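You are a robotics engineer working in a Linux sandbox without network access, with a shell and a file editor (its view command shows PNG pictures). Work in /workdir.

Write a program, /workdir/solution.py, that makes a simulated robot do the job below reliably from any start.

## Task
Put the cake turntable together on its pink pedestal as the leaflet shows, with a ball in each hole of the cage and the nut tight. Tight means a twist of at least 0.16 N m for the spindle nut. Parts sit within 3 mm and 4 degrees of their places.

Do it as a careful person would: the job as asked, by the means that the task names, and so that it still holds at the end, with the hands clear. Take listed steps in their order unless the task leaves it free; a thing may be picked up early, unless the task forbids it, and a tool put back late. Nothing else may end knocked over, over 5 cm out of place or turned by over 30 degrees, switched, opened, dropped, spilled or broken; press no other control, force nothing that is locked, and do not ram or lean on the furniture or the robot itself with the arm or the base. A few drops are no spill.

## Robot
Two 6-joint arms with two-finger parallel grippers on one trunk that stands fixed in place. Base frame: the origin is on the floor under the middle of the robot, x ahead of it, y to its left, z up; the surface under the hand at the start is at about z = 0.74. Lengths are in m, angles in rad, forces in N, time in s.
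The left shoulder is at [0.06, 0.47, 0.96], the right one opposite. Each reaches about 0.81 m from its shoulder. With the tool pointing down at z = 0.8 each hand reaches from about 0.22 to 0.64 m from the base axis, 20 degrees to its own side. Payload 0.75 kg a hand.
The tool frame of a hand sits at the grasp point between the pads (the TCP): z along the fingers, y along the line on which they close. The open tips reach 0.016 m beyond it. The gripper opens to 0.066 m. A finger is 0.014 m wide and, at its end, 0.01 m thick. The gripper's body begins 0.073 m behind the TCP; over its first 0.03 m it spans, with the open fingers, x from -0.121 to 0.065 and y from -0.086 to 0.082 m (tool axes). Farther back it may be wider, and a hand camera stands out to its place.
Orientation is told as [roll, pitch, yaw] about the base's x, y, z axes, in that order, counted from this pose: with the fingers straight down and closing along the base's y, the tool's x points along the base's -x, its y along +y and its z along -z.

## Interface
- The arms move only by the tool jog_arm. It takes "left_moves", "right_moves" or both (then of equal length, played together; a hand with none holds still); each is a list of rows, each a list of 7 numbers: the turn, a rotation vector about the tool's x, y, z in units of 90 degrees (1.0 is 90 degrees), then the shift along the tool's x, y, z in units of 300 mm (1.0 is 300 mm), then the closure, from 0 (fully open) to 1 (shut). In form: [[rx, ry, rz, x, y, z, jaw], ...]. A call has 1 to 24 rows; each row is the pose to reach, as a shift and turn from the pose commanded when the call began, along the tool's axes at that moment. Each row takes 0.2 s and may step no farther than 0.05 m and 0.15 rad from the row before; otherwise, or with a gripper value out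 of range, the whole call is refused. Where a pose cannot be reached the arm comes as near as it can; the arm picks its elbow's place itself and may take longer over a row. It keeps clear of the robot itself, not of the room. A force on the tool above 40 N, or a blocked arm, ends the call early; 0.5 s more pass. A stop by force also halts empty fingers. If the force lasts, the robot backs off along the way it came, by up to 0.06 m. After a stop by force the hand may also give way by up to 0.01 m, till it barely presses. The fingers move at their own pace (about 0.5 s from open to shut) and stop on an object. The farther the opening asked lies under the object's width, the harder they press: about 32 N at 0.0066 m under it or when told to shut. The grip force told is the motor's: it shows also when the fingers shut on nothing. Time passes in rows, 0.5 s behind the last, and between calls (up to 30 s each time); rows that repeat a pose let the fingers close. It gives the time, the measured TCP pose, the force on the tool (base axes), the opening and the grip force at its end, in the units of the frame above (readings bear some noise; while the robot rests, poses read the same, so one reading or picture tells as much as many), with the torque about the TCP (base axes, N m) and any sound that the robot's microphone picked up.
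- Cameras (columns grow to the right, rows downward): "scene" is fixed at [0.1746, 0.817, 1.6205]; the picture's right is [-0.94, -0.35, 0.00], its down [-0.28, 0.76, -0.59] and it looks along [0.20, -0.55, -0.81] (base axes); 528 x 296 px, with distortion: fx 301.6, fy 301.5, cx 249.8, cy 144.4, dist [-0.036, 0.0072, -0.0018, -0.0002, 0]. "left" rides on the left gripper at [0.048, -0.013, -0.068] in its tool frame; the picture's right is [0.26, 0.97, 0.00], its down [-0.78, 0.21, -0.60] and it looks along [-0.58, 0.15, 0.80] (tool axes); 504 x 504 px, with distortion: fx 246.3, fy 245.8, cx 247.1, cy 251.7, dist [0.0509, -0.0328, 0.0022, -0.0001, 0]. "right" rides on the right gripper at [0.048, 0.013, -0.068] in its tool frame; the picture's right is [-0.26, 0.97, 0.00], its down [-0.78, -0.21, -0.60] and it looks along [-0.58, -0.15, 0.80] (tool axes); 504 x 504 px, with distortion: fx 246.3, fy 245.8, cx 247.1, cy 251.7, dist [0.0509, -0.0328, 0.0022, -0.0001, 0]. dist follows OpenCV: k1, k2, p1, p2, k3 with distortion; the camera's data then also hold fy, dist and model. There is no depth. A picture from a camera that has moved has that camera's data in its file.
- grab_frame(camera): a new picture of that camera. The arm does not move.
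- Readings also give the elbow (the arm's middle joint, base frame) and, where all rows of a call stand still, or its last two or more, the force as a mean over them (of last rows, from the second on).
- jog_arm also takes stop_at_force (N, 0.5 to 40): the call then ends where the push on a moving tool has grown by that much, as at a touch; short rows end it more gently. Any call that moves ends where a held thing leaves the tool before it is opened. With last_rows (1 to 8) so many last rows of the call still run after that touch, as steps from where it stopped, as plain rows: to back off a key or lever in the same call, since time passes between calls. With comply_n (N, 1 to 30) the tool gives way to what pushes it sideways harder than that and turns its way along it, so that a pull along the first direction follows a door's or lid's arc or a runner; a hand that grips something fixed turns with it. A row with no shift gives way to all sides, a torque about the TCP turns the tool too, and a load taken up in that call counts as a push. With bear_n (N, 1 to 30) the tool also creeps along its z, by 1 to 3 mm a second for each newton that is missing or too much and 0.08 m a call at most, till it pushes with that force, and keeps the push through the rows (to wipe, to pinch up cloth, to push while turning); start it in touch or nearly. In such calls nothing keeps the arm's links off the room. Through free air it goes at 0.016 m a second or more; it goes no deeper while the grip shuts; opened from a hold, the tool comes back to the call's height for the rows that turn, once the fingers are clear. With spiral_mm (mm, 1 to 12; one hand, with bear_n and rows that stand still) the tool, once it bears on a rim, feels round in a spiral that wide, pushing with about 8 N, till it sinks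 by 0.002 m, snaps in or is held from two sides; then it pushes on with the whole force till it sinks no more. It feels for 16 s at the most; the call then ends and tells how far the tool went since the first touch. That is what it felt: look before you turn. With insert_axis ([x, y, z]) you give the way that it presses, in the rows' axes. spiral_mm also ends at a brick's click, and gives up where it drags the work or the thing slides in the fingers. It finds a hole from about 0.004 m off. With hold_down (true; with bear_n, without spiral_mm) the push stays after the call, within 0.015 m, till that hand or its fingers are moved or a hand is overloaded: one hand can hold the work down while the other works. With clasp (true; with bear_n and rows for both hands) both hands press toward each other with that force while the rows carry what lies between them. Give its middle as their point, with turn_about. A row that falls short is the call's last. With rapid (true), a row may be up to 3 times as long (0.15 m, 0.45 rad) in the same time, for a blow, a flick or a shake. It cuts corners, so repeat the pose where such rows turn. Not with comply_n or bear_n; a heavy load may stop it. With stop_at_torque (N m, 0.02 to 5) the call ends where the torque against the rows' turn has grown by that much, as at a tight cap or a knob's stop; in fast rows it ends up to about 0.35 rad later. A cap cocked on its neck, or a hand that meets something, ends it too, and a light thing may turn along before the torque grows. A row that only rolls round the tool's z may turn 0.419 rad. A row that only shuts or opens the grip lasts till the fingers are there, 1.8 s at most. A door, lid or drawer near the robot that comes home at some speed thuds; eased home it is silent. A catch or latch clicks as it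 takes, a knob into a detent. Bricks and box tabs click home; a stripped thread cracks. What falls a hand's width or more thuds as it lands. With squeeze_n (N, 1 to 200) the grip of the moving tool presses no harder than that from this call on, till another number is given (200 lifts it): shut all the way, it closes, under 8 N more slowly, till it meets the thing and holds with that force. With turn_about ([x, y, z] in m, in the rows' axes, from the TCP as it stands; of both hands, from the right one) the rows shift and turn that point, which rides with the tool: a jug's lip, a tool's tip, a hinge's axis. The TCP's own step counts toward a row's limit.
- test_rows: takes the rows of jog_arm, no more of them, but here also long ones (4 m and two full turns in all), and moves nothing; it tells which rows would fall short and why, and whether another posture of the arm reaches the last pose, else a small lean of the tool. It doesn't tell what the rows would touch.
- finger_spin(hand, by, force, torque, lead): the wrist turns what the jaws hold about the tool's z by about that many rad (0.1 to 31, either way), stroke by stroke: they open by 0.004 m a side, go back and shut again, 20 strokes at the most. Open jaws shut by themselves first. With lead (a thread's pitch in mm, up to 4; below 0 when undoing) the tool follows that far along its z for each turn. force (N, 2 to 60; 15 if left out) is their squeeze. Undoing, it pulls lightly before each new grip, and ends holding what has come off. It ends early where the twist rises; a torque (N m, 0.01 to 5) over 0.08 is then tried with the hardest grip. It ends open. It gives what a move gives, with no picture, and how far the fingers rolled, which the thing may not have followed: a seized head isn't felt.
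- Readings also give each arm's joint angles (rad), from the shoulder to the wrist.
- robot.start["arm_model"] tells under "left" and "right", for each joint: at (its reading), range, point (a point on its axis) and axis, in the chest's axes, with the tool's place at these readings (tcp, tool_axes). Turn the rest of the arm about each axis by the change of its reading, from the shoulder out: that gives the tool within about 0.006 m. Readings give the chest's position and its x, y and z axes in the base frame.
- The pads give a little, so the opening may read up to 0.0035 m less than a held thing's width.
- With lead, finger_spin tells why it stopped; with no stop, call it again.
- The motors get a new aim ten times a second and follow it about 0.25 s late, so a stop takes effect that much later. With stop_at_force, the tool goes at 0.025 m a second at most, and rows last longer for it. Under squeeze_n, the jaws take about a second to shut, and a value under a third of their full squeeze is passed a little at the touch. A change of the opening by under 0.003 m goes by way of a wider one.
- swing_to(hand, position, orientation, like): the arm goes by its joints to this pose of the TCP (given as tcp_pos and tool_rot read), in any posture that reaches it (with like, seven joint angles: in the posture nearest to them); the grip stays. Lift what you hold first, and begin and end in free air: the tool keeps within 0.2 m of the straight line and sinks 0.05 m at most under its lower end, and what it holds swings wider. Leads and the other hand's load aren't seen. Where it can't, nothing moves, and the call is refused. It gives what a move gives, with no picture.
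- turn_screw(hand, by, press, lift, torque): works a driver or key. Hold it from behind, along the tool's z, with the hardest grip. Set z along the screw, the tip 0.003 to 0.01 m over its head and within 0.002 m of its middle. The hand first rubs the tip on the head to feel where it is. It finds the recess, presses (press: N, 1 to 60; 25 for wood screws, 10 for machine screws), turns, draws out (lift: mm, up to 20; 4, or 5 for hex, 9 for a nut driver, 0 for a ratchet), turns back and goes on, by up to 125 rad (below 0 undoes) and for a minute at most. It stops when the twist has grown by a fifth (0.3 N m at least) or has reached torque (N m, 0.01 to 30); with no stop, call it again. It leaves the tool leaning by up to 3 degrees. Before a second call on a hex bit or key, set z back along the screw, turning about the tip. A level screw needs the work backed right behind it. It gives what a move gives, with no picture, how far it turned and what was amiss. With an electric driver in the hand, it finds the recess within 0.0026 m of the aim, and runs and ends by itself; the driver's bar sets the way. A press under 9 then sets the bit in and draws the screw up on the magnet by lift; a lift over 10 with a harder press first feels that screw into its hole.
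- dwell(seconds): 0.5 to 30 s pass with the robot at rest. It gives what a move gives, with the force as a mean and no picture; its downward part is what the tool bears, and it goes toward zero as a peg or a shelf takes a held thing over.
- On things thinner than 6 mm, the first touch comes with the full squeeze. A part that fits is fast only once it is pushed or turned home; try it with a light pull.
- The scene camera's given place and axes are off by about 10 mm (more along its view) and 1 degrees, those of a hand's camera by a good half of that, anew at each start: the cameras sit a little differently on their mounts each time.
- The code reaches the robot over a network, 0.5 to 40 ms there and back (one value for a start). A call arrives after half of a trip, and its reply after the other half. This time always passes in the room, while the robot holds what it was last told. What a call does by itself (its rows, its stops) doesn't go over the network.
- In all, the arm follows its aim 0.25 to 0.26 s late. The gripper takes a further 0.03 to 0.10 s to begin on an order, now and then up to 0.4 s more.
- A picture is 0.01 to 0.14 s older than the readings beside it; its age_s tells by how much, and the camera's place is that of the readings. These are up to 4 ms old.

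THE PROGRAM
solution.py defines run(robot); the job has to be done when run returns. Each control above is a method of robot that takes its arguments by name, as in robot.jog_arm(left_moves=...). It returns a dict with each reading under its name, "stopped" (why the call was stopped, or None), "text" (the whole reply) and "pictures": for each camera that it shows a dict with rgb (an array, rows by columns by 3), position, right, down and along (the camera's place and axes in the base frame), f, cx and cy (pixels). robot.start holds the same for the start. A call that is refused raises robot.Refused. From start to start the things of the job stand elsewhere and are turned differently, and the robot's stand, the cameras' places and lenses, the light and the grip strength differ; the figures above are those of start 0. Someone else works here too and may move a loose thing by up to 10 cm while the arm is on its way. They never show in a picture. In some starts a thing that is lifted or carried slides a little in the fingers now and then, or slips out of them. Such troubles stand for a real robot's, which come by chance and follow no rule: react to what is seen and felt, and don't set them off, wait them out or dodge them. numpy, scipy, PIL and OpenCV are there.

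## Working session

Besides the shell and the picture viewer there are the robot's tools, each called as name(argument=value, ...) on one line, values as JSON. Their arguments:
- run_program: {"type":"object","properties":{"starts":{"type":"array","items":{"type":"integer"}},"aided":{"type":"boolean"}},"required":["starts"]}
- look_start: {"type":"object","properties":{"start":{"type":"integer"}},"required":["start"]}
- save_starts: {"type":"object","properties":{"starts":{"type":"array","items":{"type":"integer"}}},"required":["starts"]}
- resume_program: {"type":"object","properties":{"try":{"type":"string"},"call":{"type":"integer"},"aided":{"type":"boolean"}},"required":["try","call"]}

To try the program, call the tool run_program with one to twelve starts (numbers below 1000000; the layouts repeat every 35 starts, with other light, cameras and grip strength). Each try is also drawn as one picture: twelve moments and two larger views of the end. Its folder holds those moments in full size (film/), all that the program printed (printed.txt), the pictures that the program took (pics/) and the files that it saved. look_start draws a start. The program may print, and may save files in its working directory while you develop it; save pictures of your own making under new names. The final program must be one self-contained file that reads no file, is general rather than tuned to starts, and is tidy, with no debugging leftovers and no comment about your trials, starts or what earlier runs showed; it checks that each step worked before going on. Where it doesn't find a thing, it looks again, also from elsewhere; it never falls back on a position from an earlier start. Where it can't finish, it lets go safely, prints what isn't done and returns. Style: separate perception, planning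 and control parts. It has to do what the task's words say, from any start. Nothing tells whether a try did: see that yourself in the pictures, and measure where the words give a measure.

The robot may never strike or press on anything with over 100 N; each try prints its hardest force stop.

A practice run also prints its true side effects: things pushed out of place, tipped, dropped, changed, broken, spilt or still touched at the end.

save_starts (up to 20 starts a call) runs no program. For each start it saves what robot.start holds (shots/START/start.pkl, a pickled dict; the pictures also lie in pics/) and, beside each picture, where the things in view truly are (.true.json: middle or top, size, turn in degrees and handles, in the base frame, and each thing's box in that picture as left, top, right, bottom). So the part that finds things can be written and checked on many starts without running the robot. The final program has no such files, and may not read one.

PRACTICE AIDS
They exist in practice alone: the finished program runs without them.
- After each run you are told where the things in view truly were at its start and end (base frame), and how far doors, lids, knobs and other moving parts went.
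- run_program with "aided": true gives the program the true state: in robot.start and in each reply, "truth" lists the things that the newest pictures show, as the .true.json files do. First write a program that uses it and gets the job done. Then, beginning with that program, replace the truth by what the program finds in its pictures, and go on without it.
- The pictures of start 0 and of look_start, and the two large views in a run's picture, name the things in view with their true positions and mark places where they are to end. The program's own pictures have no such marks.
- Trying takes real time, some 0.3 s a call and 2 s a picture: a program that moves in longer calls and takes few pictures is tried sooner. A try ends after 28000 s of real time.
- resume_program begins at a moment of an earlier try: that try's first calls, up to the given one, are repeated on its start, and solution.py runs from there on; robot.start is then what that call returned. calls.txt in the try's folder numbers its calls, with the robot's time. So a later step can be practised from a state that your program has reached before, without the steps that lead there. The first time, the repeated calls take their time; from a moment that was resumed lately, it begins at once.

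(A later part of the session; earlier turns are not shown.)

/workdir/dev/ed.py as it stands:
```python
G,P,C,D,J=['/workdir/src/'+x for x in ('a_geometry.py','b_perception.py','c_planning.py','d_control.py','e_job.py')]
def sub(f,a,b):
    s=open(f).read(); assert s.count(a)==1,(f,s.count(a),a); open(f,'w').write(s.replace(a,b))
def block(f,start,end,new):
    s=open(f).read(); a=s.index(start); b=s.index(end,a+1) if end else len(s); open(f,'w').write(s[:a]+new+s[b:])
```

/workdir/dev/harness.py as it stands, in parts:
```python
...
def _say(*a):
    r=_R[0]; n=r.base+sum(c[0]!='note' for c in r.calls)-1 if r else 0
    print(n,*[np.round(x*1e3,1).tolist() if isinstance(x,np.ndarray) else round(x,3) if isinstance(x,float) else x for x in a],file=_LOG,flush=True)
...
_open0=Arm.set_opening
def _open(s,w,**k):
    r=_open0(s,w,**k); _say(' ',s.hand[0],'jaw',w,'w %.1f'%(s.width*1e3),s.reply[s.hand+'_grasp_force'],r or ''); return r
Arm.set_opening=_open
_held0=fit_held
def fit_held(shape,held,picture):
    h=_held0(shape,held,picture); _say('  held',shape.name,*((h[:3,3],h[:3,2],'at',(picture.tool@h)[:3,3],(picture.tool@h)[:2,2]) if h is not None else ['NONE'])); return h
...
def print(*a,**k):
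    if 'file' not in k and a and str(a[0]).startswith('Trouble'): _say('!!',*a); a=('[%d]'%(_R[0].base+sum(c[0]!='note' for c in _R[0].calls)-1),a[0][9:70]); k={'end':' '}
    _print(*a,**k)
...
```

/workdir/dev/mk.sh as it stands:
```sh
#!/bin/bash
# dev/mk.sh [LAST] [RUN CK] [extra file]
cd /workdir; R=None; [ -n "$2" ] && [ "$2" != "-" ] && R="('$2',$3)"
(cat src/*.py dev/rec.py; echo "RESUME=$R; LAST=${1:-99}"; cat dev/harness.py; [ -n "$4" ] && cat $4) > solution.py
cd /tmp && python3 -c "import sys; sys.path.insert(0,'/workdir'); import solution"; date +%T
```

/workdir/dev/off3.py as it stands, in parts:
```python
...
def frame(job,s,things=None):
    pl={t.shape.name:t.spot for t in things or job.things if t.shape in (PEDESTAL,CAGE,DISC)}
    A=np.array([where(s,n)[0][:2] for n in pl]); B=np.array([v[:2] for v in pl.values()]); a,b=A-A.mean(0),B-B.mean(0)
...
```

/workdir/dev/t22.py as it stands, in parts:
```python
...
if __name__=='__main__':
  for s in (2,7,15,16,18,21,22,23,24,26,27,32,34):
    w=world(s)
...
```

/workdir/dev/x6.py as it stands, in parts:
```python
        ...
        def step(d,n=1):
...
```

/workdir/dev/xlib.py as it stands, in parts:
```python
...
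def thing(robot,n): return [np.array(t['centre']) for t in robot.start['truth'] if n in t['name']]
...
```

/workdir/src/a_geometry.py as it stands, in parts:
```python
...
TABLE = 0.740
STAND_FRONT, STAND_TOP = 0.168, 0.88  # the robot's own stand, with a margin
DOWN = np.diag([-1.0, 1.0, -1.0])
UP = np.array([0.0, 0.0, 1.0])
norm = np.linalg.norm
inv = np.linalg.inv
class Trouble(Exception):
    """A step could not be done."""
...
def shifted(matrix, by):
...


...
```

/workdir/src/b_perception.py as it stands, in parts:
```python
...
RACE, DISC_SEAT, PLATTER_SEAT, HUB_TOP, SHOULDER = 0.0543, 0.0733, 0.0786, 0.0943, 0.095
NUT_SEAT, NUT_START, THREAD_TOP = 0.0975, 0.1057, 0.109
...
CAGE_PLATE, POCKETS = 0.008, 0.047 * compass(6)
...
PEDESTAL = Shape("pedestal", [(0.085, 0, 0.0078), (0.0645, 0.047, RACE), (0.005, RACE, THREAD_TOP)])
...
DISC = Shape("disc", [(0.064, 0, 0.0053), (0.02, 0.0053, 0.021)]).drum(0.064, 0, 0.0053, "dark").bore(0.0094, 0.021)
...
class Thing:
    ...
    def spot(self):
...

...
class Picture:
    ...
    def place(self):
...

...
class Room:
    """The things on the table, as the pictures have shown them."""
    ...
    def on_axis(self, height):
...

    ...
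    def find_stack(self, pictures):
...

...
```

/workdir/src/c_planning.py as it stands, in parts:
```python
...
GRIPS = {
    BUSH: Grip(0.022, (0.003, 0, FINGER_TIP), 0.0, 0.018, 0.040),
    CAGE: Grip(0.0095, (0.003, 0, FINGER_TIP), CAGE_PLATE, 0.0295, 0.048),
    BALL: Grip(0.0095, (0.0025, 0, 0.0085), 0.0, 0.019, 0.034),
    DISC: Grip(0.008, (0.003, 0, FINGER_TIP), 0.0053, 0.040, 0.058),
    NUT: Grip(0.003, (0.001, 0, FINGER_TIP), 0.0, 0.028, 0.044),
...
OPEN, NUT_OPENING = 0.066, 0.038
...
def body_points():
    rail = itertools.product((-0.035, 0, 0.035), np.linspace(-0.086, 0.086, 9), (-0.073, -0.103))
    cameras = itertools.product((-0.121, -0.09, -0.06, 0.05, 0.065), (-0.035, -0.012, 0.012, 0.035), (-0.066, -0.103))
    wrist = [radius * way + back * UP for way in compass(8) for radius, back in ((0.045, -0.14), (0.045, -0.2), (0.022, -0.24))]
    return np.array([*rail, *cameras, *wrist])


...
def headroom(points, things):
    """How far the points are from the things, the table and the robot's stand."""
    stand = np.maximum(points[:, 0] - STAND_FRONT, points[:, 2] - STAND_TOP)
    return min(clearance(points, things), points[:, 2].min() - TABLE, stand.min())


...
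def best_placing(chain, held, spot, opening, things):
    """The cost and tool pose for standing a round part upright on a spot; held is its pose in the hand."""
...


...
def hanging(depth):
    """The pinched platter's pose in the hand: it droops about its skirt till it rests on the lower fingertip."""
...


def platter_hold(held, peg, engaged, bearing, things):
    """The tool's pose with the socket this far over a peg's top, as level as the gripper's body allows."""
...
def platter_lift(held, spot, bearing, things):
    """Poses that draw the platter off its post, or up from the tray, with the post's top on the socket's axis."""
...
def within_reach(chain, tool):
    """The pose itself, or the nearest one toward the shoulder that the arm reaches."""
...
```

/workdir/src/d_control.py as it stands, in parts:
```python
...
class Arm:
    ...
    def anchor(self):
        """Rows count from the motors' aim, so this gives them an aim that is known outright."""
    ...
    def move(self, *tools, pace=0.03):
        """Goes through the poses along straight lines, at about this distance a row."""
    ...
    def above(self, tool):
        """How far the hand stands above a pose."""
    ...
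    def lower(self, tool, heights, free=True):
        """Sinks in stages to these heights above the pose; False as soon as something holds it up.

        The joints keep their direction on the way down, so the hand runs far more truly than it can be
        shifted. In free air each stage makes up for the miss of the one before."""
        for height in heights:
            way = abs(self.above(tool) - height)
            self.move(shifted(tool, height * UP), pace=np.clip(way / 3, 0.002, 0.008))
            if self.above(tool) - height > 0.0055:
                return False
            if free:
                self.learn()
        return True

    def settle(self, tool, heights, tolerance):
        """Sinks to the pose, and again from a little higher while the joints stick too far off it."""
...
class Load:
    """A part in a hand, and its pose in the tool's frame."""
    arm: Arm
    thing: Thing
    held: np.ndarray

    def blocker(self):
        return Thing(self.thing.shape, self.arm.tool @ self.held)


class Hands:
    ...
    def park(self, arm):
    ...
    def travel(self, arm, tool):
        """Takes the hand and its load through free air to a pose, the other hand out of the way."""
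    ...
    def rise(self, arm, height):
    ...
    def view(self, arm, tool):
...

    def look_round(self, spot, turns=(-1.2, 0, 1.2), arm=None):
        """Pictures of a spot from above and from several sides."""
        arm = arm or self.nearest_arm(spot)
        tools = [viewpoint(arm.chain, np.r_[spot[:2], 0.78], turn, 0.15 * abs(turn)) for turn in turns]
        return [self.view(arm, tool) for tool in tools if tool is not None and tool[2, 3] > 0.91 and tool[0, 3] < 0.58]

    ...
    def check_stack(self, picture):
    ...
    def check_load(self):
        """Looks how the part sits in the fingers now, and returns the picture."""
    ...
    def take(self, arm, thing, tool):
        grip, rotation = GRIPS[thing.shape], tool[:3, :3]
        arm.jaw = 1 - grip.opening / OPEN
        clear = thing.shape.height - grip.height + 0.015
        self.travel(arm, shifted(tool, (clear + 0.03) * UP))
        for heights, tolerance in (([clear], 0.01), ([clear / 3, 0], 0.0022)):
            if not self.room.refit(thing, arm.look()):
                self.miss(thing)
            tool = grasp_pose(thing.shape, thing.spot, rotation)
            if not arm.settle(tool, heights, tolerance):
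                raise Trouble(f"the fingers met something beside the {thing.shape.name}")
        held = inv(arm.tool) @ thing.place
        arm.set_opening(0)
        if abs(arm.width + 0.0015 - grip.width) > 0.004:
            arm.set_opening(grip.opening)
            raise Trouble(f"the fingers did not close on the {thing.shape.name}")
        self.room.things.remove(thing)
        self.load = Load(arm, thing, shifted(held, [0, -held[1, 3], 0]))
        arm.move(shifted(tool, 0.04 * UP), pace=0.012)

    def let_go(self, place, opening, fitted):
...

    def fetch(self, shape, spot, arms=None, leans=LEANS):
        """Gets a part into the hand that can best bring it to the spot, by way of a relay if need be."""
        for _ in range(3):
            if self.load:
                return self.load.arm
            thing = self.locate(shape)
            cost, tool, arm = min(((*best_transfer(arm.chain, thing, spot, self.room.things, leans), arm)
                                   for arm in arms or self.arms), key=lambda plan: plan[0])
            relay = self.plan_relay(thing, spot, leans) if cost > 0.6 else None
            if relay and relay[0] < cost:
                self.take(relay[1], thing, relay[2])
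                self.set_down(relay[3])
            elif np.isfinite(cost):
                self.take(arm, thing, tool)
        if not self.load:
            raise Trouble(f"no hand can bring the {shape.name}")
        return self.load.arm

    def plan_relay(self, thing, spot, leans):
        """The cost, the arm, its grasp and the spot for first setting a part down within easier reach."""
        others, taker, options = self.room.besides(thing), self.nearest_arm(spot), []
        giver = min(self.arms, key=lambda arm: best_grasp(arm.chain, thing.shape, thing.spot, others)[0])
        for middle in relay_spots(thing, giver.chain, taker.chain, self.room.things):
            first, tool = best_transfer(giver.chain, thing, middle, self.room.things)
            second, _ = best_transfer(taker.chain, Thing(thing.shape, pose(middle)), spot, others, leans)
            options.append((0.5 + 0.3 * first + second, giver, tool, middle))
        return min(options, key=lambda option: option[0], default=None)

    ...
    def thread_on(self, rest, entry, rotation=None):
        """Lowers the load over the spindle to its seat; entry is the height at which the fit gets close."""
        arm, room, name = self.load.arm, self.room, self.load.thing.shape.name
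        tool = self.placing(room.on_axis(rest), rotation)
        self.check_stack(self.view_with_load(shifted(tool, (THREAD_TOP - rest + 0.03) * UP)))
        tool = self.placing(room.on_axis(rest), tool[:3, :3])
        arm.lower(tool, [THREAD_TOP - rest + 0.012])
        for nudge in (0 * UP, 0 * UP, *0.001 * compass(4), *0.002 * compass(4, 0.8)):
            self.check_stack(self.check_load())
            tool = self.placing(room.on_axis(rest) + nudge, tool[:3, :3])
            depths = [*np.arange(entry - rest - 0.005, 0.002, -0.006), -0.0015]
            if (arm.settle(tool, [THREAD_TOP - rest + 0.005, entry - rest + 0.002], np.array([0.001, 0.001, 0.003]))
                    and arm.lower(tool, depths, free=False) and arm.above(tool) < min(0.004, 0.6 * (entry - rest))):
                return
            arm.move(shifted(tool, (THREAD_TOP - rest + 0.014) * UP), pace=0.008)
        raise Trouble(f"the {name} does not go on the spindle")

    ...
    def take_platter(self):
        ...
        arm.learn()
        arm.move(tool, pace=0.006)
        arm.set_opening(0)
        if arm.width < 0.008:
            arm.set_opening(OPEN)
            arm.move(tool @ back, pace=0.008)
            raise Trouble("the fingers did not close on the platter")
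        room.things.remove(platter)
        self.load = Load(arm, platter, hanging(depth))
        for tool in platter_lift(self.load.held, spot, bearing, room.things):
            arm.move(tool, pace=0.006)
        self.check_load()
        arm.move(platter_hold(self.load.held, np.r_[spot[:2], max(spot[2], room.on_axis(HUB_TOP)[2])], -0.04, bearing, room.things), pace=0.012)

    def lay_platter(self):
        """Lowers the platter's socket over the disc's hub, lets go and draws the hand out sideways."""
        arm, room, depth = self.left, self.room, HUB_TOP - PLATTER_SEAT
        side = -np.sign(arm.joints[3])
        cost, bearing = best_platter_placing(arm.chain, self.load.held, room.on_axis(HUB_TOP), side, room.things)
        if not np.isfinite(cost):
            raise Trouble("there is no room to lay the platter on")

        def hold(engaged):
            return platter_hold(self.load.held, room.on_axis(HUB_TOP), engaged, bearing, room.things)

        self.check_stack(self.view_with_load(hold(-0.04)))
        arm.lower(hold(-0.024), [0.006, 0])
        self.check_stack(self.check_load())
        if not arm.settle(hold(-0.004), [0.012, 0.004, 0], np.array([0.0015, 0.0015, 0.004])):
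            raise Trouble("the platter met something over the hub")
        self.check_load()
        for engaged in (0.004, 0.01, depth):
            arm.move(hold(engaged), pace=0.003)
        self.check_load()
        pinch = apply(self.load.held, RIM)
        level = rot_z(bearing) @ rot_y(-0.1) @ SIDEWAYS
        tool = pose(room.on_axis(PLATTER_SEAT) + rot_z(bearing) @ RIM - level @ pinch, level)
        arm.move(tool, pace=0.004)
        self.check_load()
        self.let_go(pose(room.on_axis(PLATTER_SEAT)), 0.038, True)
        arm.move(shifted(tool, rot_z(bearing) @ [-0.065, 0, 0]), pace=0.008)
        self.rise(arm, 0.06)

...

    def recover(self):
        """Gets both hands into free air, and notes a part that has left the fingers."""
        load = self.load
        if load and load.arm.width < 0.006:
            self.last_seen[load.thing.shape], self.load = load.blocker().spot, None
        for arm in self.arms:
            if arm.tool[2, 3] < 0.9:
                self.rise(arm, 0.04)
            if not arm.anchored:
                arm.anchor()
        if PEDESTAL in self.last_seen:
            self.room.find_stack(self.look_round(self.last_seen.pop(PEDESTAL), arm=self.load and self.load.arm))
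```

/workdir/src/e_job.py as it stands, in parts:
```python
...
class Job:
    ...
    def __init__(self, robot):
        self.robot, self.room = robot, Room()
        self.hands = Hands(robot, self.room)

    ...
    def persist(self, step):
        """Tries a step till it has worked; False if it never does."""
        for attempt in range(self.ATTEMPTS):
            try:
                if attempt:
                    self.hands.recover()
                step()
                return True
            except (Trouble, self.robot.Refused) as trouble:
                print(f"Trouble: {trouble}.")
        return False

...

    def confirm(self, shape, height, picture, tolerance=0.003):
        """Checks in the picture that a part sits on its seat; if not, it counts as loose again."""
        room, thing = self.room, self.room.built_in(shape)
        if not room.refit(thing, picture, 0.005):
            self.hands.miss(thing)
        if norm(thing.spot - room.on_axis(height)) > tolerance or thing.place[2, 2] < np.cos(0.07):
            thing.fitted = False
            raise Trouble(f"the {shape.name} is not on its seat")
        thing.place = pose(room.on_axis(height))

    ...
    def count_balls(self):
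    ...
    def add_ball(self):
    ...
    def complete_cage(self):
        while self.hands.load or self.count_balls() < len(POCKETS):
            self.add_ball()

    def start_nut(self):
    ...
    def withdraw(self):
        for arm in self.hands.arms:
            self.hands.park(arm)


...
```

```bash
cd /workdir/dev; python3 - <<'E'
from ed import *
sub(G,"STAND_FRONT, STAND_TOP = 0.168, 0.88  # the robot's own stand, with a margin","STAND = np.array([0.168, 0.62, 0.88])  # the front, side and top of the robot's own stand")
sub(C,"stand = np.maximum(points[:, 0] - STAND_FRONT, points[:, 2] - STAND_TOP)","stand = (np.c_[points[:, 0], abs(points[:, 1:])] - STAND).max(1)")
sub(C,"(-0.035, -0.012, 0.012, 0.035), (-0.066, -0.103))","(-0.035, -0.012, 0.012, 0.035), (-0.066, -0.1, -0.13))")
E
export OMP_NUM_THREADS=1 OPENBLAS_NUM_THREADS=1; sed -i 's/for s in (2,7,15,16,18,21,22,23,24,26,27,32,34):/for s in range(35):/' t22.py; time python3 t22.py
```

```text
0 0 [0.5  0.56 0.77] -1 turn -0.7 dip 0.25 depth 42 [-0.8  0.7  2.3  1.8  1.3  1.8] tilt0 0.27 | 0.4 turn -0.8 [-0.3  0.8  2.4  1.4  1.7  1.6] 0.04 5.5s
1 0 [0.49 0.56 0.77] -1 turn -0.7 dip 0.25 depth 42 [-0.8  0.7  2.3  1.8  1.3  1.7] tilt0 0.27 | 0.4 turn -0.9 [-0.3  0.8  2.2  1.5  1.8  1.7] 0.01 4.8s
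2 0 [0.42 0.72 0.74] -1 turn -0.8 dip 0.50 depth 31 [-1.2  0.6  2.2  1.6  1.   1.9] tilt0 0.32 | 0.5 turn -0.7 [-0.4  0.9  2.3  1.7  1.8  1.6] 0.02 2.1s
3 1 [0.54 0.63 0.77] -1 turn -0.7 dip 0.25 depth 42 [-0.8  0.7  2.1  1.9  1.2  1.9] tilt0 0.27 | 0.3 turn -0.7 [-0.2  0.9  2.1  1.9  1.7  1.7] 0.00 5.6s
4 1 [0.5  0.57 0.77] -1 turn -0.7 dip 0.25 depth 42 [-0.8  0.7  2.3  1.8  1.3  1.7] tilt0 0.27 | 0.5 turn -1.0 [-0.4  0.8  2.2  1.3  1.8  1.7] 0.01 5.6s
5 1 [0.5  0.46 0.77] -1 turn -0.7 dip 0.35 depth 42 [-0.6  0.6  2.3  1.8  1.2  1.8] tilt0 0.33 | 0.4 turn -0.5 [0.1 0.8 2.1 2.2 1.6 1.7] 0.04 3.4s
6 0 [0.54 0.43 0.77] -1 turn -0.7 dip 0.35 depth 42 [-0.4  0.6  2.2  1.8  1.1  1.9] tilt0 0.34 | 0.3 turn -0.6 [0.2 0.8 2.1 2.1 1.7 1.8] 0.01 2.7s
7 1 [0.41 0.5  0.74] -1 turn -1.1 dip 0.45 depth 25 [-0.9  0.7  2.1  1.1  1.3  1.9] tilt0 0.34 | 0.6 turn -0.6 [0.3 0.9 2.  2.1 1.8 1.8] 0.04 2.2s
8 0 [0.46 0.46 0.77] -1 turn -0.8 dip 0.25 depth 42 [-0.7  0.7  2.3  1.5  1.3  1.7] tilt0 0.34 | 0.4 turn -0.7 [0.1 0.8 2.3 1.8 1.7 1.6] 0.04 4.3s
9 0 [0.53 0.57 0.77] -1 turn -0.7 dip 0.25 depth 42 [-0.8  0.7  2.2  1.9  1.2  1.8] tilt0 0.27 | 0.4 turn -0.5 [-0.1  0.8  2.4  2.1  1.8  1.5] 0.00 3.8s
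10 1 [0.5  0.47 0.77] -1 turn -0.7 dip 0.35 depth 42 [-0.6  0.6  2.3  1.8  1.2  1.8] tilt0 0.33 | 0.3 turn -0.7 [0.2 0.9 2.  1.9 1.7 1.8] 0.00 4.3s
11 0 [0.49 0.6  0.77] -1 turn -0.7 dip 0.25 depth 42 [-0.9  0.7  2.3  1.8  1.3  1.7] tilt0 0.27 | 0.4 turn -0.9 [-0.2  0.9  2.   1.6  1.8  1.8] 0.00 4.4s
12 0 [0.53 0.51 0.77] -1 turn -0.7 dip 0.25 depth 42 [-0.6  0.7  2.2  1.9  1.2  1.8] tilt0 0.33 | 0.4 turn -0.5 [0.2 0.8 2.2 2.2 1.7 1.6] 0.00 4.2s
13 0 [0.55 0.55 0.77] -1 turn -0.7 dip 0.25 depth 42 [-0.7  0.7  2.2  1.9  1.2  1.8] tilt0 0.27 | 0.3 turn -0.7 [-0.   0.9  1.9  2.   1.6  1.9] 0.00 4.1s
14 0 [0.49 0.58 0.77] -1 turn -0.7 dip 0.25 depth 42 [-0.9  0.7  2.3  1.8  1.3  1.7] tilt0 0.27 | 0.4 turn -0.7 [-0.3  0.8  2.4  1.6  1.7  1.5] 0.04 5.1s
15 0 [0.37 0.67 0.74] -1 turn -1.1 dip 0.50 depth 31 [-1.3  0.7  2.1  1.1  1.2  2. ] tilt0 0.32 | 0.5 turn -0.6 [-0.2  0.9  2.2  1.9  1.8  1.6] 0.02 3.0s
16 0 [0.37 0.51 0.74] -1 turn -1.2 dip 0.50 depth 31 [-0.9  0.6  2.1  1.   1.3  1.9] tilt0 0.32 | 0.5 turn -0.6 [-0.   0.9  2.2  2.   1.8  1.6] 0.02 1.7s
17 1 [0.5  0.36 0.77] -1 turn -0.5 dip 0.35 depth 42 [-0.3  0.6  2.4  2.1  1.1  1.7] tilt0 0.34 | 0.4 turn -0.6 [0.4 0.8 2.2 2.  1.6 1.7] 0.04 9.1s
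18 0 [0.41 0.6  0.74] -1 turn -1.1 dip 0.50 depth 31 [-1.1  0.7  2.1  1.1  1.2  2. ] tilt0 0.32 | 0.5 turn -0.6 [0.  0.9 2.1 2.  1.8 1.7] 0.02 2.1s
19 0 [0.49 0.59 0.77] -1 turn -0.7 dip 0.25 depth 42 [-0.9  0.7  2.3  1.8  1.3  1.7] tilt0 0.27 | 0.5 turn -0.4 [0.  0.8 2.4 2.2 1.8 1.5] 0.00 8.6s
20 1 [0.56 0.46 0.77] -1 turn -0.7 dip 0.35 depth 42 [-0.5  0.6  2.2  1.9  1.1  1.9] tilt0 0.33 | 0.3 turn -0.7 [0.2 1.  1.7 2.  1.6 2. ] 0.00 7.9s
21 0 [0.43 0.68 0.74] -1 turn -0.8 dip 0.50 depth 31 [-1.2  0.6  2.3  1.5  1.1  1.9] tilt0 0.32 | 0.4 turn -0.5 [0.1 0.9 2.  2.3 1.7 1.8] 0.02 2.8s
22 0 [0.38 0.67 0.74] -1 turn -1.1 dip 0.50 depth 31 [-1.3  0.7  2.1  1.1  1.2  2. ] tilt0 0.32 | 0.5 turn -0.8 [-0.4  0.9  2.3  1.4  1.8  1.5] 0.02 2.6s
23 0 [0.4  0.6  0.74] -1 turn -1.1 dip 0.50 depth 31 [-1.1  0.6  2.2  1.1  1.2  1.9] tilt0 0.32 | 0.5 turn -0.7 [-0.1  0.9  2.2  1.8  1.8  1.6] 0.02 2.1s
24 1 [0.38 0.49 0.74] -1 turn -1.2 dip 0.50 depth 23 [-0.9  0.6  2.1  0.9  1.3  1.9] tilt0 0.44 | 0.7 turn -0.8 [-0.2  0.9  2.2  1.5  1.9  1.6] 0.06 1.6s
25 0 [0.5  0.52 0.77] -1 turn -0.8 dip 0.35 depth 42 [-0.7  0.6  2.2  1.6  1.2  1.9] tilt0 0.33 | 0.4 turn -0.6 [-0.   0.8  2.2  2.   1.7  1.7] 0.04 4.3s
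26 1 [0.37 0.6  0.74] -1 turn -1.2 dip 0.50 depth 23 [-1.2  0.7  2.1  1.   1.3  2. ] tilt0 0.36 | 0.8 turn -0.9 [-0.3  0.9  2.2  1.4  1.9  1.7] 0.06 4.9s
27 0 [0.41 0.77 0.74] -1 turn -0.7 dip 0.50 depth 31 [-1.3  0.6  2.3  1.8  1.   1.9] tilt0 0.32 | 0.5 turn -0.7 [-0.4  0.9  2.2  1.8  1.8  1.6] 0.02 1.9s
28 0 [0.49 0.37 0.77] -1 turn -0.5 dip 0.35 depth 42 [-0.3  0.6  2.5  2.1  1.2  1.7] tilt0 0.34 | 0.4 turn -0.6 [0.4 0.8 2.2 2.  1.7 1.7] 0.04 5.0s
29 0 [0.49 0.46 0.77] -1 turn -0.7 dip 0.35 depth 42 [-0.6  0.6  2.4  1.8  1.2  1.8] tilt0 0.33 | 0.3 turn -0.6 [0.2 0.8 2.2 2.  1.7 1.6] 0.00 6.2s
30 0 [0.5  0.46 0.77] -1 turn -0.7 dip 0.35 depth 42 [-0.6  0.6  2.3  1.8  1.2  1.8] tilt0 0.33 | 0.3 turn -0.6 [0.2 0.8 2.2 2.  1.7 1.6] 0.00 5.2s
31 0 [0.5  0.56 0.77] -1 turn -0.7 dip 0.25 depth 42 [-0.8  0.7  2.3  1.8  1.3  1.8] tilt0 0.27 | 0.4 turn -0.7 [-0.3  0.8  2.3  1.8  1.7  1.6] 0.04 3.2s
32 0 [0.38 0.68 0.74] -1 turn -1.0 dip 0.50 depth 31 [-1.3  0.6  2.2  1.3  1.1  1.9] tilt0 0.32 | 0.5 turn -0.6 [-0.1  0.9  2.2  2.   1.8  1.6] 0.02 1.5s
33 0 [0.49 0.49 0.77] -1 turn -0.7 dip 0.25 depth 42 [-0.7  0.6  2.4  1.8  1.3  1.7] tilt0 0.33 | 1.1 turn -0.8 [0.1 0.9 1.8 1.9 1.7 1.9] 0.00 3.8s
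34 0 [0.39 0.69 0.74] -1 turn -1.0 dip 0.50 depth 31 [-1.3  0.6  2.2  1.3  1.1  1.9] tilt0 0.32 | 0.5 turn -0.7 [-0.3  0.9  2.2  1.8  1.8  1.7] 0.02 2.6s
real	2m23.063s
user	2m10.331s
sys	0m0.241s
```

```bash
cd /workdir/dev; python3 - <<'E'
from ed import *
sub(D,"if self.above(tool) - height > 0.0055:","if self.above(tool) - height > (0.0075 if free else 0.0055):")
sub(D,'''    """A part in a hand, and its pose in the tool's frame."""
    arm: Arm
    thing: Thing
    held: np.ndarray
''','''    """A part in a hand, its pose in the tool's frame, and the hand's way to it and on into free air."""
    arm: Arm
    thing: Thing
    held: np.ndarray
    way: list
''')
sub(D,'''        self.load = Load(arm, thing, shifted(held, [0, -held[1, 3], 0]))
        arm.move(shifted(tool, 0.04 * UP), pace=0.012)
''','''        over = within_reach(arm.chain, shifted(tool, 0.04 * UP))
        self.load = Load(arm, thing, shifted(held, [0, -held[1, 3], 0]), [over, tool, over])
        arm.move(over, pace=0.012)
''')
sub(D,'''    def fetch(self, shape''','''    def put_back(self):
        """Returns the load to where it was taken, by the way that it came."""
        arm, thing, (away, *way) = self.load.arm, self.load.thing, self.load.way
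        self.travel(arm, way.pop())
        arm.move(*way[::-1], pace=0.005)
        self.let_go(thing.place, GRIPS[thing.shape].opening if thing.shape in GRIPS else OPEN, False)
        arm.move(away, pace=0.008)

    def fetch(self, shape''')
sub(D,'''            elif np.isfinite(cost):
                self.take(arm, thing, tool)
''','''            elif np.isfinite(cost):
                if shape is DISC:
                    self.preview(arm, inv(tool) @ thing.place, spot)
                self.take(arm, thing, tool)
''')
sub(D,'''    def plan_relay(self''','''    def preview(self, arm, held, spot):
        """Measures the turntable from the very posture in which a wide load will later hide it."""
        _, tool = best_placing(arm.chain, held, spot, OPEN, self.room.things)
        if tool is not None:
            self.check_stack(self.view(arm, shifted(tool, 0.06 * UP)))

    def plan_relay(self''')
sub(D,'''            if (arm.settle(tool, [THREAD_TOP - rest + 0.005, entry - rest + 0.002], np.array([0.001, 0.001, 0.003]))
                    and arm.lower(tool, depths, free=False) and arm.above(tool) < min(0.004, 0.6 * (entry - rest))):
                return
''','''            if arm.settle(tool, [THREAD_TOP - rest + 0.005, entry - rest + 0.002], np.array([0.001, 0.001, 0.003])):
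                arm.lower(tool, depths, free=False)
                if arm.above(tool) < min(0.01, 0.55 * (entry - rest)):
                    return
''')
sub(D,'''        self.load = Load(arm, platter, hanging(depth))
        for tool in platter_lift(self.load.held, spot, bearing, room.things):
            arm.move(tool, pace=0.006)
        self.check_load()
        arm.move(platter_hold(self.load.held, np.r_[spot[:2], max(spot[2], room.on_axis(HUB_TOP)[2])], -0.04, bearing, room.things), pace=0.012)
''','''        lift = platter_lift(hanging(depth), spot, bearing, room.things)
        self.load = Load(arm, platter, hanging(depth), [tool @ back, tool, *lift])
        arm.move(*lift, pace=0.006)
        self.check_load()
        clear = np.r_[spot[:2], room.on_axis(HUB_TOP)[2]]
        arm.move(platter_hold(self.load.held, clear, -0.04, bearing, room.things), pace=0.012)
''')
sub(D,'''            arm.move(hold(engaged), pace=0.003)
        self.check_load()
''','''            arm.move(hold(engaged), pace=0.003)
        self.check_load()
        if norm(self.load.blocker().spot - room.on_axis(PLATTER_SEAT)) > 0.008:
            raise Trouble("the platter does not go over the hub")
''')
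sub(D,'''        arm.move(tool, pace=0.004)
        self.check_load()
''','''        arm.move(tool, pace=0.004)
''')
block(D,'    def recover(self):',None,'''    def recover(self, regrasp=False):
        """Gets both hands into free air, and notes a part that has left the fingers."""
        load = self.load
        if load and load.arm.width < 0.006:
            self.last_seen[load.thing.shape], self.load = load.blocker().spot, None
        for arm in self.arms:
            if arm.tool[2, 3] < 0.9:
                self.rise(arm, 0.04)
            if not arm.anchored:
                arm.anchor()
        if self.load and (regrasp or PEDESTAL in self.last_seen):
            self.put_back()
        if PEDESTAL in self.last_seen:
            self.room.find_stack(self.look_round(self.last_seen.pop(PEDESTAL)))
''')
sub(D,'''    def look_round(self, spot, turns=(-1.2, 0, 1.2), arm=None):''','''    def look_round(self, spot, turns=(-1.2, 0, 1.2), arm=None):''')
sub(J,'''                    self.hands.recover()
                step()
                return True
            except (Trouble, self.robot.Refused) as trouble:
''','''                    self.hands.recover(regrasp=attempt > 1)
                step()
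                return True
            except Exception as trouble:  # whatever goes wrong, the hands must still end empty and clear
''')
sub(J,'''        self.robot, self.room = robot, Room()
''','''        self.room = Room()
''')
sub(J,'''        if norm(thing.spot - room.on_axis(height)) > tolerance or thing.place[2, 2] < np.cos(0.07):
''','''        off = thing.spot - room.on_axis(height)
        if norm(off[:2]) > 0.004 or off[2] > 0.004 or thing.place[2, 2] < np.cos(0.08):
''')
sub(J,"picture, tolerance=0.003):","picture):")
sub(J,'''        while self.hands.load or self.count_balls() < len(POCKETS):
            self.add_ball()
''','''        if self.hands.load or self.count_balls() < len(POCKETS):
            self.add_ball()
            if self.count_balls() < len(POCKETS):
                raise Trouble("a hole of the cage is still empty")
''')
sub(J,'''        for arm in self.hands.arms:
            self.hands.park(arm)
''','''        self.hands.recover(regrasp=True)
        for arm in self.hands.arms:
            self.hands.park(arm)
''')
sub('/workdir/dev/harness.py',"_say('!!',*a); a=","_say('!!',*a); _sys.exc_info()[0] in (Trouble,None) or _say(_tb.format_exc()); a=")
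sub('/workdir/dev/harness.py',"def _open(s,w,**k):\n    r=_open0(s,w,**k)","def _open(s,w,*a,**k):\n    r=_open0(s,w,*a,**k)")
E
cd ..; dev/mk.sh 99
```

```text
13:36:40
```

run_program(starts=[42,55,57,61,68,38,44,47])

```text
start 42: the program ran to its end; ended at 992 s after 498 calls; force stops 0; side effects: none; picture: runs/024_start42/film.png
truly, at the start (base frame, m): turntable pedestal middle [0.446, 0.099, 0.794], turned 173.0 degrees; brass bush middle [0.593, 0.147, 0.761], turned -79.0 degrees; ball cage middle [0.43, -0.14, 0.753], turned -90.0 degrees; steel ball middle [0.513, -0.285, 0.753], turned 42.0 degrees; steel ball middle [0.374, -0.381, 0.749], turned -136.0 degrees; steel ball middle [0.304, -0.173, 0.749], turned -154.0 degrees; steel ball middle [0.316, -0.073, 0.749], turned 37.0 degrees; steel ball middle [0.619, 0.083, 0.749], turned 36.0 degrees; steel ball middle [0.586, 0.0, 0.749], turned -83.0 degrees; bearing disc middle [0.59, -0.14, 0.754], turned -90.0 degrees; turntable platter middle [0.411, 0.505, 0.763], turned 164.0 degrees; spindle nut middle [0.314, 0.39, 0.746], turned 47.0 degrees; bearing tray middle [0.51, -0.195, 0.746], turned -90.0 degrees
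truly, at the end (base frame, m): turntable pedestal middle [0.415, 0.119, 0.794], turned 165.0 degrees; ball cage middle [0.415, 0.118, 0.804], turned -161.0 degrees; bearing disc middle [0.415, 0.119, 0.824], turned -106.0 degrees; turntable platter middle [0.411, 0.505, 0.763], turned 164.0 degrees; spindle nut middle [0.415, 0.119, 0.844], turned 139.0 degrees; platter tray middle [0.505, 0.421, 0.772], turned -92.0 degrees; bearing tray middle [0.51, -0.195, 0.746], turned -90.0 degrees
[174] the fingers met something beside the ball. [433] the left arm stopped short (stopped in row 10 (left hand): th [445] the left arm stopped short (stopped in row 9 (left hand): the [450] the pedestal is not where it was. [467] the left arm stopped short (stopped in row 8 (left hand): the [472] the pedestal is not where it was. [495] the left arm stopped short (stopped in row 9 (left hand): the FAILED 12 tightening the nut

start 55: the program ran to its end; ended at 831 s after 404 calls; force stops 0; side effects: none; picture: runs/024_start55/film.png
truly, at the start (base frame, m): turntable pedestal middle [0.535, 0.129, 0.794], turned 136.0 degrees; brass bush middle [0.555, 0.284, 0.761], turned 89.0 degrees; ball cage middle [0.427, -0.072, 0.753], turned -4.0 degrees; steel ball middle [0.426, -0.339, 0.749], turned 4.0 degrees; steel ball middle [0.649, -0.193, 0.753], turned 161.0 degrees; steel ball middle [0.551, -0.232, 0.756], turned 159.0 degrees; steel ball middle [0.353, 0.146, 0.749], turned -16.0 degrees; steel ball middle [0.486, -0.301, 0.749], turned 46.0 degrees; steel ball middle [0.445, -0.223, 0.753], turned 123.0 degrees; bearing disc middle [0.59, -0.09, 0.754], turned -90.0 degrees; turntable platter middle [0.555, 0.465, 0.789], turned -90.0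 degrees; spindle nut middle [0.319, 0.537, 0.746], turned -16.0 degrees; bearing tray middle [0.51, -0.145, 0.746], turned -90.0 degrees
truly, at the end (base frame, m): turntable pedestal middle [0.535, 0.129, 0.794], turned 136.0 degrees; brass bush middle [0.535, 0.129, 0.816], turned 75.0 degrees; ball cage middle [0.535, 0.129, 0.804], turned 17.0 degrees; bearing disc middle [0.534, 0.129, 0.824], turned -40.0 degrees; turntable platter middle [0.555, 0.465, 0.789], turned -90.0 degrees; spindle nut middle [0.319, 0.537, 0.746], turned -16.0 degrees; platter tray middle [0.51, 0.465, 0.772], turned -90.0 degrees
[193] the fingers met something beside the ball. [203] the fingers met something beside the ball. [245] the fingers met something beside the ball. [291] the fingers met something beside the ball. [402] no hand can bring the nut. [403] no hand can bring the nut. [403] no hand can bring the nut. [403] no hand can bring the nut. [403] no hand can bring the nut. [403] no hand can bring the nut. FAILED 11 starting the nut

start 57: the program ran to its end; ended at 855 s after 438 calls; force stops 0; side effects: none; picture: runs/024_start57/film.png
truly, at the start (base frame, m): turntable pedestal middle [0.363, 0.283, 0.794], turned 88.0 degrees; brass bush middle [0.584, 0.456, 0.765], turned -36.0 degrees; ball cage middle [0.38, 0.01, 0.753], turned -90.0 degrees; steel ball middle [0.554, 0.18, 0.749], turned -121.0 degrees; steel ball middle [0.487, 0.27, 0.749], turned 175.0 degrees; steel ball middle [0.47, -0.146, 0.753], turned 96.0 degrees; steel ball middle [0.55, -0.119, 0.753], turned 14.0 degrees; steel ball middle [0.459, -0.254, 0.749], turned -104.0 degrees; steel ball middle [0.578, 0.111, 0.749], turned 167.0 degrees; bearing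 disc middle [0.54, 0.01, 0.754], turned -90.0 degrees; turntable platter middle [0.38, 0.668, 0.763], turned -145.0 degrees; spindle nut middle [0.59, 0.254, 0.746], turned -74.0 degrees; bearing tray middle [0.46, -0.045, 0.746], turned -90.0 degrees
truly, at the end (base frame, m): turntable pedestal middle [0.319, 0.287, 0.794], turned 75.0 degrees; ball cage middle [0.318, 0.287, 0.804], turned -84.0 degrees; steel ball middle [0.28, 0.26, 0.804], turned 43.0 degrees; steel ball middle [0.323, 0.241, 0.804], turned -59.0 degrees; bearing disc middle [0.318, 0.288, 0.824], turned -44.0 degrees; turntable platter middle [0.38, 0.668, 0.763], turned -145.0 degrees; spindle nut middle [0.319, 0.287, 0.844], turned 103.0 degrees; platter tray middle [0.449, 0.567, 0.772], turned -91.0 degrees
[379] the left arm stopped short (stopped in row 9 (left hand): the [384] the pedestal is not where it was. [404] the left arm stopped short (stopped in row 14 (left hand): th [408] the pedestal is not where it was. [425] the left arm stopped short (stopped in row 7 (left hand): the [430] the pedestal is not where it was. FAILED 12 tightening the nut

start 61: the program ran to its end; ended at 883 s after 465 calls; force stops 0; side effects: none; picture: runs/024_start61/film.png
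truly, at the start (base frame, m): turntable pedestal middle [0.38, 0.278, 0.794], turned -114.0 degrees; brass bush middle [0.349, 0.42, 0.761], turned 122.0 degrees; ball cage middle [0.394, 0.056, 0.753], turned 86.0 degrees; steel ball middle [0.324, -0.21, 0.749], turned -94.0 degrees; steel ball middle [0.471, -0.208, 0.749], turned 23.0 degrees; steel ball middle [0.453, -0.075, 0.753], turned 23.0 degrees; steel ball middle [0.592, 0.258, 0.749], turned -95.0 degrees; steel ball middle [0.613, -0.046, 0.753], turned -140.0 degrees; steel ball middle [0.406, -0.193, 0.749], turned 97.0 degrees; bearing disc middle [0.54, 0.06, 0.754], turned -90.0 degrees; turntable platter middle [0.369, 0.605, 0.763], turned 171.0 degrees; spindle nut middle [0.541, 0.594, 0.75], turned -44.0 degrees; bearing tray middle [0.46, 0.005, 0.746], turned -90.0 degrees; turntable leaflet middle [0.746, 0.319, 0.873], turned -90.0 degrees; platter tray middle [0.449, 0.63, 0.772], turned -87.0 degrees
truly, at the end (base frame, m): turntable pedestal middle [0.378, 0.278, 0.794], turned -114.0 degrees; turntable platter middle [0.378, 0.277, 0.839], turned 135.0 degrees; platter tray middle [0.449, 0.63, 0.772], turned -87.0 degrees
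ok 13

start 68: the program ran to its end; ended at 1118 s after 545 calls; force stops 0; side effects: none; picture: runs/024_start68/film.png
truly, at the start (base frame, m): turntable pedestal middle [0.474, 0.146, 0.794], turned 175.0 degrees; brass bush middle [0.328, 0.499, 0.765], turned 29.0 degrees; ball cage middle [0.38, -0.09, 0.753], turned -90.0 degrees; steel ball middle [0.585, -0.257, 0.753], turned -108.0 degrees; steel ball middle [0.441, -0.21, 0.753], turned -106.0 degrees; steel ball middle [0.395, 0.018, 0.749], turned -164.0 degrees; steel ball middle [0.494, -0.353, 0.749], turned 40.0 degrees; steel ball middle [0.278, -0.046, 0.749], turned -65.0 degrees; steel ball middle [0.475, 0.005, 0.749], turned 169.0 degrees; bearing disc middle [0.54, -0.09, 0.754], turned -90.0 degrees; turntable platter middle [0.49, 0.493, 0.789], turned -92.0 degrees; spindle nut middle [0.55, 0.296, 0.746], turned -32.0 degrees; bearing tray middle [0.46, -0.145, 0.746], turned -90.0 degrees; turntable leaflet middle [0.742, 0.16, 0.873], turned -90.0 degrees
truly, at the end (base frame, m): turntable pedestal middle [0.412, 0.169, 0.794], turned 170.0 degrees; ball cage middle [0.413, 0.169, 0.804], turned -77.0 degrees; bearing disc middle [0.412, 0.17, 0.824], turned -46.0 degrees; turntable platter middle [0.49, 0.493, 0.789], turned -92.0 degrees; spindle nut middle [0.412, 0.169, 0.844], turned 34.0 degrees; platter tray middle [0.445, 0.495, 0.772], turned -92.0 degrees; bearing tray middle [0.473, -0.153, 0.746], turned -90.0 degrees
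[166] the fingers met something beside the ball. [176] the fingers met something beside the ball. [183] the fingers met something beside the ball. [190] the fingers met something beside the ball. [203] the fingers met something beside the ball. [486] the left arm stopped short (stopped in row 8 (left hand): the [491] the pedestal is not where it was. [508] the left arm stopped short (stopped in row 9 (left hand): the [513] the pedestal is not where it was. [530] the left arm stopped short (stopped in row 8 (left hand): the [542] the left arm stopped short (stopped in row 9 (left hand): the FAILED 12 tightening the nut

start 38: the program ran to its end; ended at 378 s after 165 calls; force stops 0; side effects: none; picture: runs/024_start38/film.png
truly, at the start (base frame, m): turntable pedestal middle [0.498, 0.299, 0.794], turned 38.0 degrees; brass bush middle [0.347, 0.577, 0.765], turned 57.0 degrees; ball cage middle [0.43, 0.06, 0.753], turned -90.0 degrees; steel ball middle [0.37, -0.052, 0.753], turned 165.0 degrees; steel ball middle [0.315, -0.009, 0.749], turned 59.0 degrees; steel ball middle [0.49, -0.097, 0.753], turned 126.0 degrees; steel ball middle [0.414, -0.174, 0.749], turned -170.0 degrees; steel ball middle [0.312, 0.047, 0.749], turned -60.0 degrees; steel ball middle [0.601, -0.119, 0.753], turned 104.0 degrees; bearing disc middle [0.59, 0.06, 0.754], turned -90.0 degrees; turntable platter middle [0.54, 0.631, 0.789], turned -94.0 degrees; spindle nut middle [0.573, 0.454, 0.746], turned 148.0 degrees; bearing tray middle [0.51, 0.005, 0.746], turned -90.0 degrees
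truly, at the end (base frame, m): turntable pedestal middle [0.498, 0.299, 0.794], turned 38.0 degrees; brass bush middle [0.458, 0.435, 0.749], turned -36.0 degrees; ball cage middle [0.43, 0.06, 0.753], turned -90.0 degrees; steel ball middle [0.37, -0.052, 0.753], turned 165.0 degrees; steel ball middle [0.315, -0.009, 0.749], turned 59.0 degrees; steel ball middle [0.312, 0.047, 0.749], turned -60.0 degrees; bearing disc middle [0.59, 0.06, 0.754], turned -90.0 degrees; turntable platter middle [0.54, 0.631, 0.789], turned -94.0 degrees; spindle nut middle [0.573, 0.454, 0.746], turned 148.0 degrees; platter tray middle [0.495, 0.634, 0.772], turned -94.0 degrees
[52] the left arm stopped short (stopped in row 19 (left hand): th [63] the bush is not where it was. [91] the bush is not where it was. [101] the bush is not where it was. [130] the bush is not where it was. [161] the bush is not where it was. FAILED 1 the bush

start 44: the program ran to its end; ended at 964 s after 514 calls; force stops 0; side effects: none; picture: runs/024_start44/film.png
truly, at the start (base frame, m): turntable pedestal middle [0.469, 0.272, 0.794], turned 86.0 degrees; brass bush middle [0.422, 0.397, 0.761], turned -81.0 degrees; ball cage middle [0.43, 0.01, 0.753], turned -90.0 degrees; steel ball middle [0.424, -0.121, 0.753], turned 117.0 degrees; steel ball middle [0.568, -0.24, 0.749], turned 165.0 degrees; steel ball middle [0.531, -0.24, 0.749], turned 0.0 degrees; steel ball middle [0.422, 0.127, 0.749], turned 9.0 degrees; steel ball middle [0.66, 0.159, 0.749], turned 54.0 degrees; steel ball middle [0.339, 0.146, 0.749], turned 101.0 degrees; bearing disc middle [0.59, 0.01, 0.754], turned -90.0 degrees; turntable platter middle [0.533, 0.572, 0.789], turned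 -90.0 degrees; spindle nut middle [0.377, 0.49, 0.75], turned -15.0 degrees; bearing tray middle [0.51, -0.045, 0.746], turned -90.0 degrees; platter tray middle [0.488, 0.571, 0.772], turned -90.0 degrees
truly, at the end (base frame, m): turntable pedestal middle [0.427, 0.304, 0.794], turned 72.0 degrees; turntable platter middle [0.428, 0.305, 0.839], turned -119.0 degrees; platter tray middle [0.485, 0.572, 0.772], turned -89.0 degrees
[398] the fingers did not close on the nut. [402] the pedestal is not where it was. [422] the left arm stopped short (stopped in row 8 (left hand): the [427] the pedestal is not where it was. [491] the platter does not go over the hub. [508] the left arm stopped short (row 5 (row 5: the arm would meet  ok 13

start 47: the program ran to its end; ended at 1004 s after 507 calls; force stops 0; side effects: none; picture: runs/024_start47/film.png
truly, at the start (base frame, m): turntable pedestal middle [0.432, 0.143, 0.794], turned -25.0 degrees; brass bush middle [0.584, 0.254, 0.761], turned 16.0 degrees; ball cage middle [0.43, -0.09, 0.753], turned -90.0 degrees; steel ball middle [0.596, -0.354, 0.749], turned 112.0 degrees; steel ball middle [0.611, 0.054, 0.749], turned 125.0 degrees; steel ball middle [0.597, -0.265, 0.753], turned 21.0 degrees; steel ball middle [0.364, -0.323, 0.749], turned -153.0 degrees; steel ball middle [0.652, -0.24, 0.753], turned -134.0 degrees; steel ball middle [0.439, -0.181, 0.753], turned 81.0 degrees; bearing disc middle [0.59, -0.09, 0.754], turned -90.0 degrees; turntable platter middle [0.534, 0.513, 0.789], turned -91.0 degrees; bearing tray middle [0.51, -0.145, 0.746], turned -90.0 degrees
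truly, at the end (base frame, m): turntable pedestal middle [0.381, 0.167, 0.794], turned -41.0 degrees; ball cage middle [0.381, 0.166, 0.804], turned -125.0 degrees; bearing disc middle [0.381, 0.167, 0.824], turned -77.0 degrees; turntable platter middle [0.534, 0.513, 0.789], turned -91.0 degrees; spindle nut middle [0.381, 0.167, 0.844], turned -160.0 degrees; platter tray middle [0.489, 0.514, 0.772], turned -91.0 degrees
[450] the left arm stopped short (stopped in row 8 (left hand): the [455] the pedestal is not where it was. [472] the left arm stopped short (stopped in row 9 (left hand): the [477] the pedestal is not where it was. [494] the left arm stopped short (stopped in row 9 (left hand): the [499] the pedestal is not where it was. FAILED 12 tightening the nut
```

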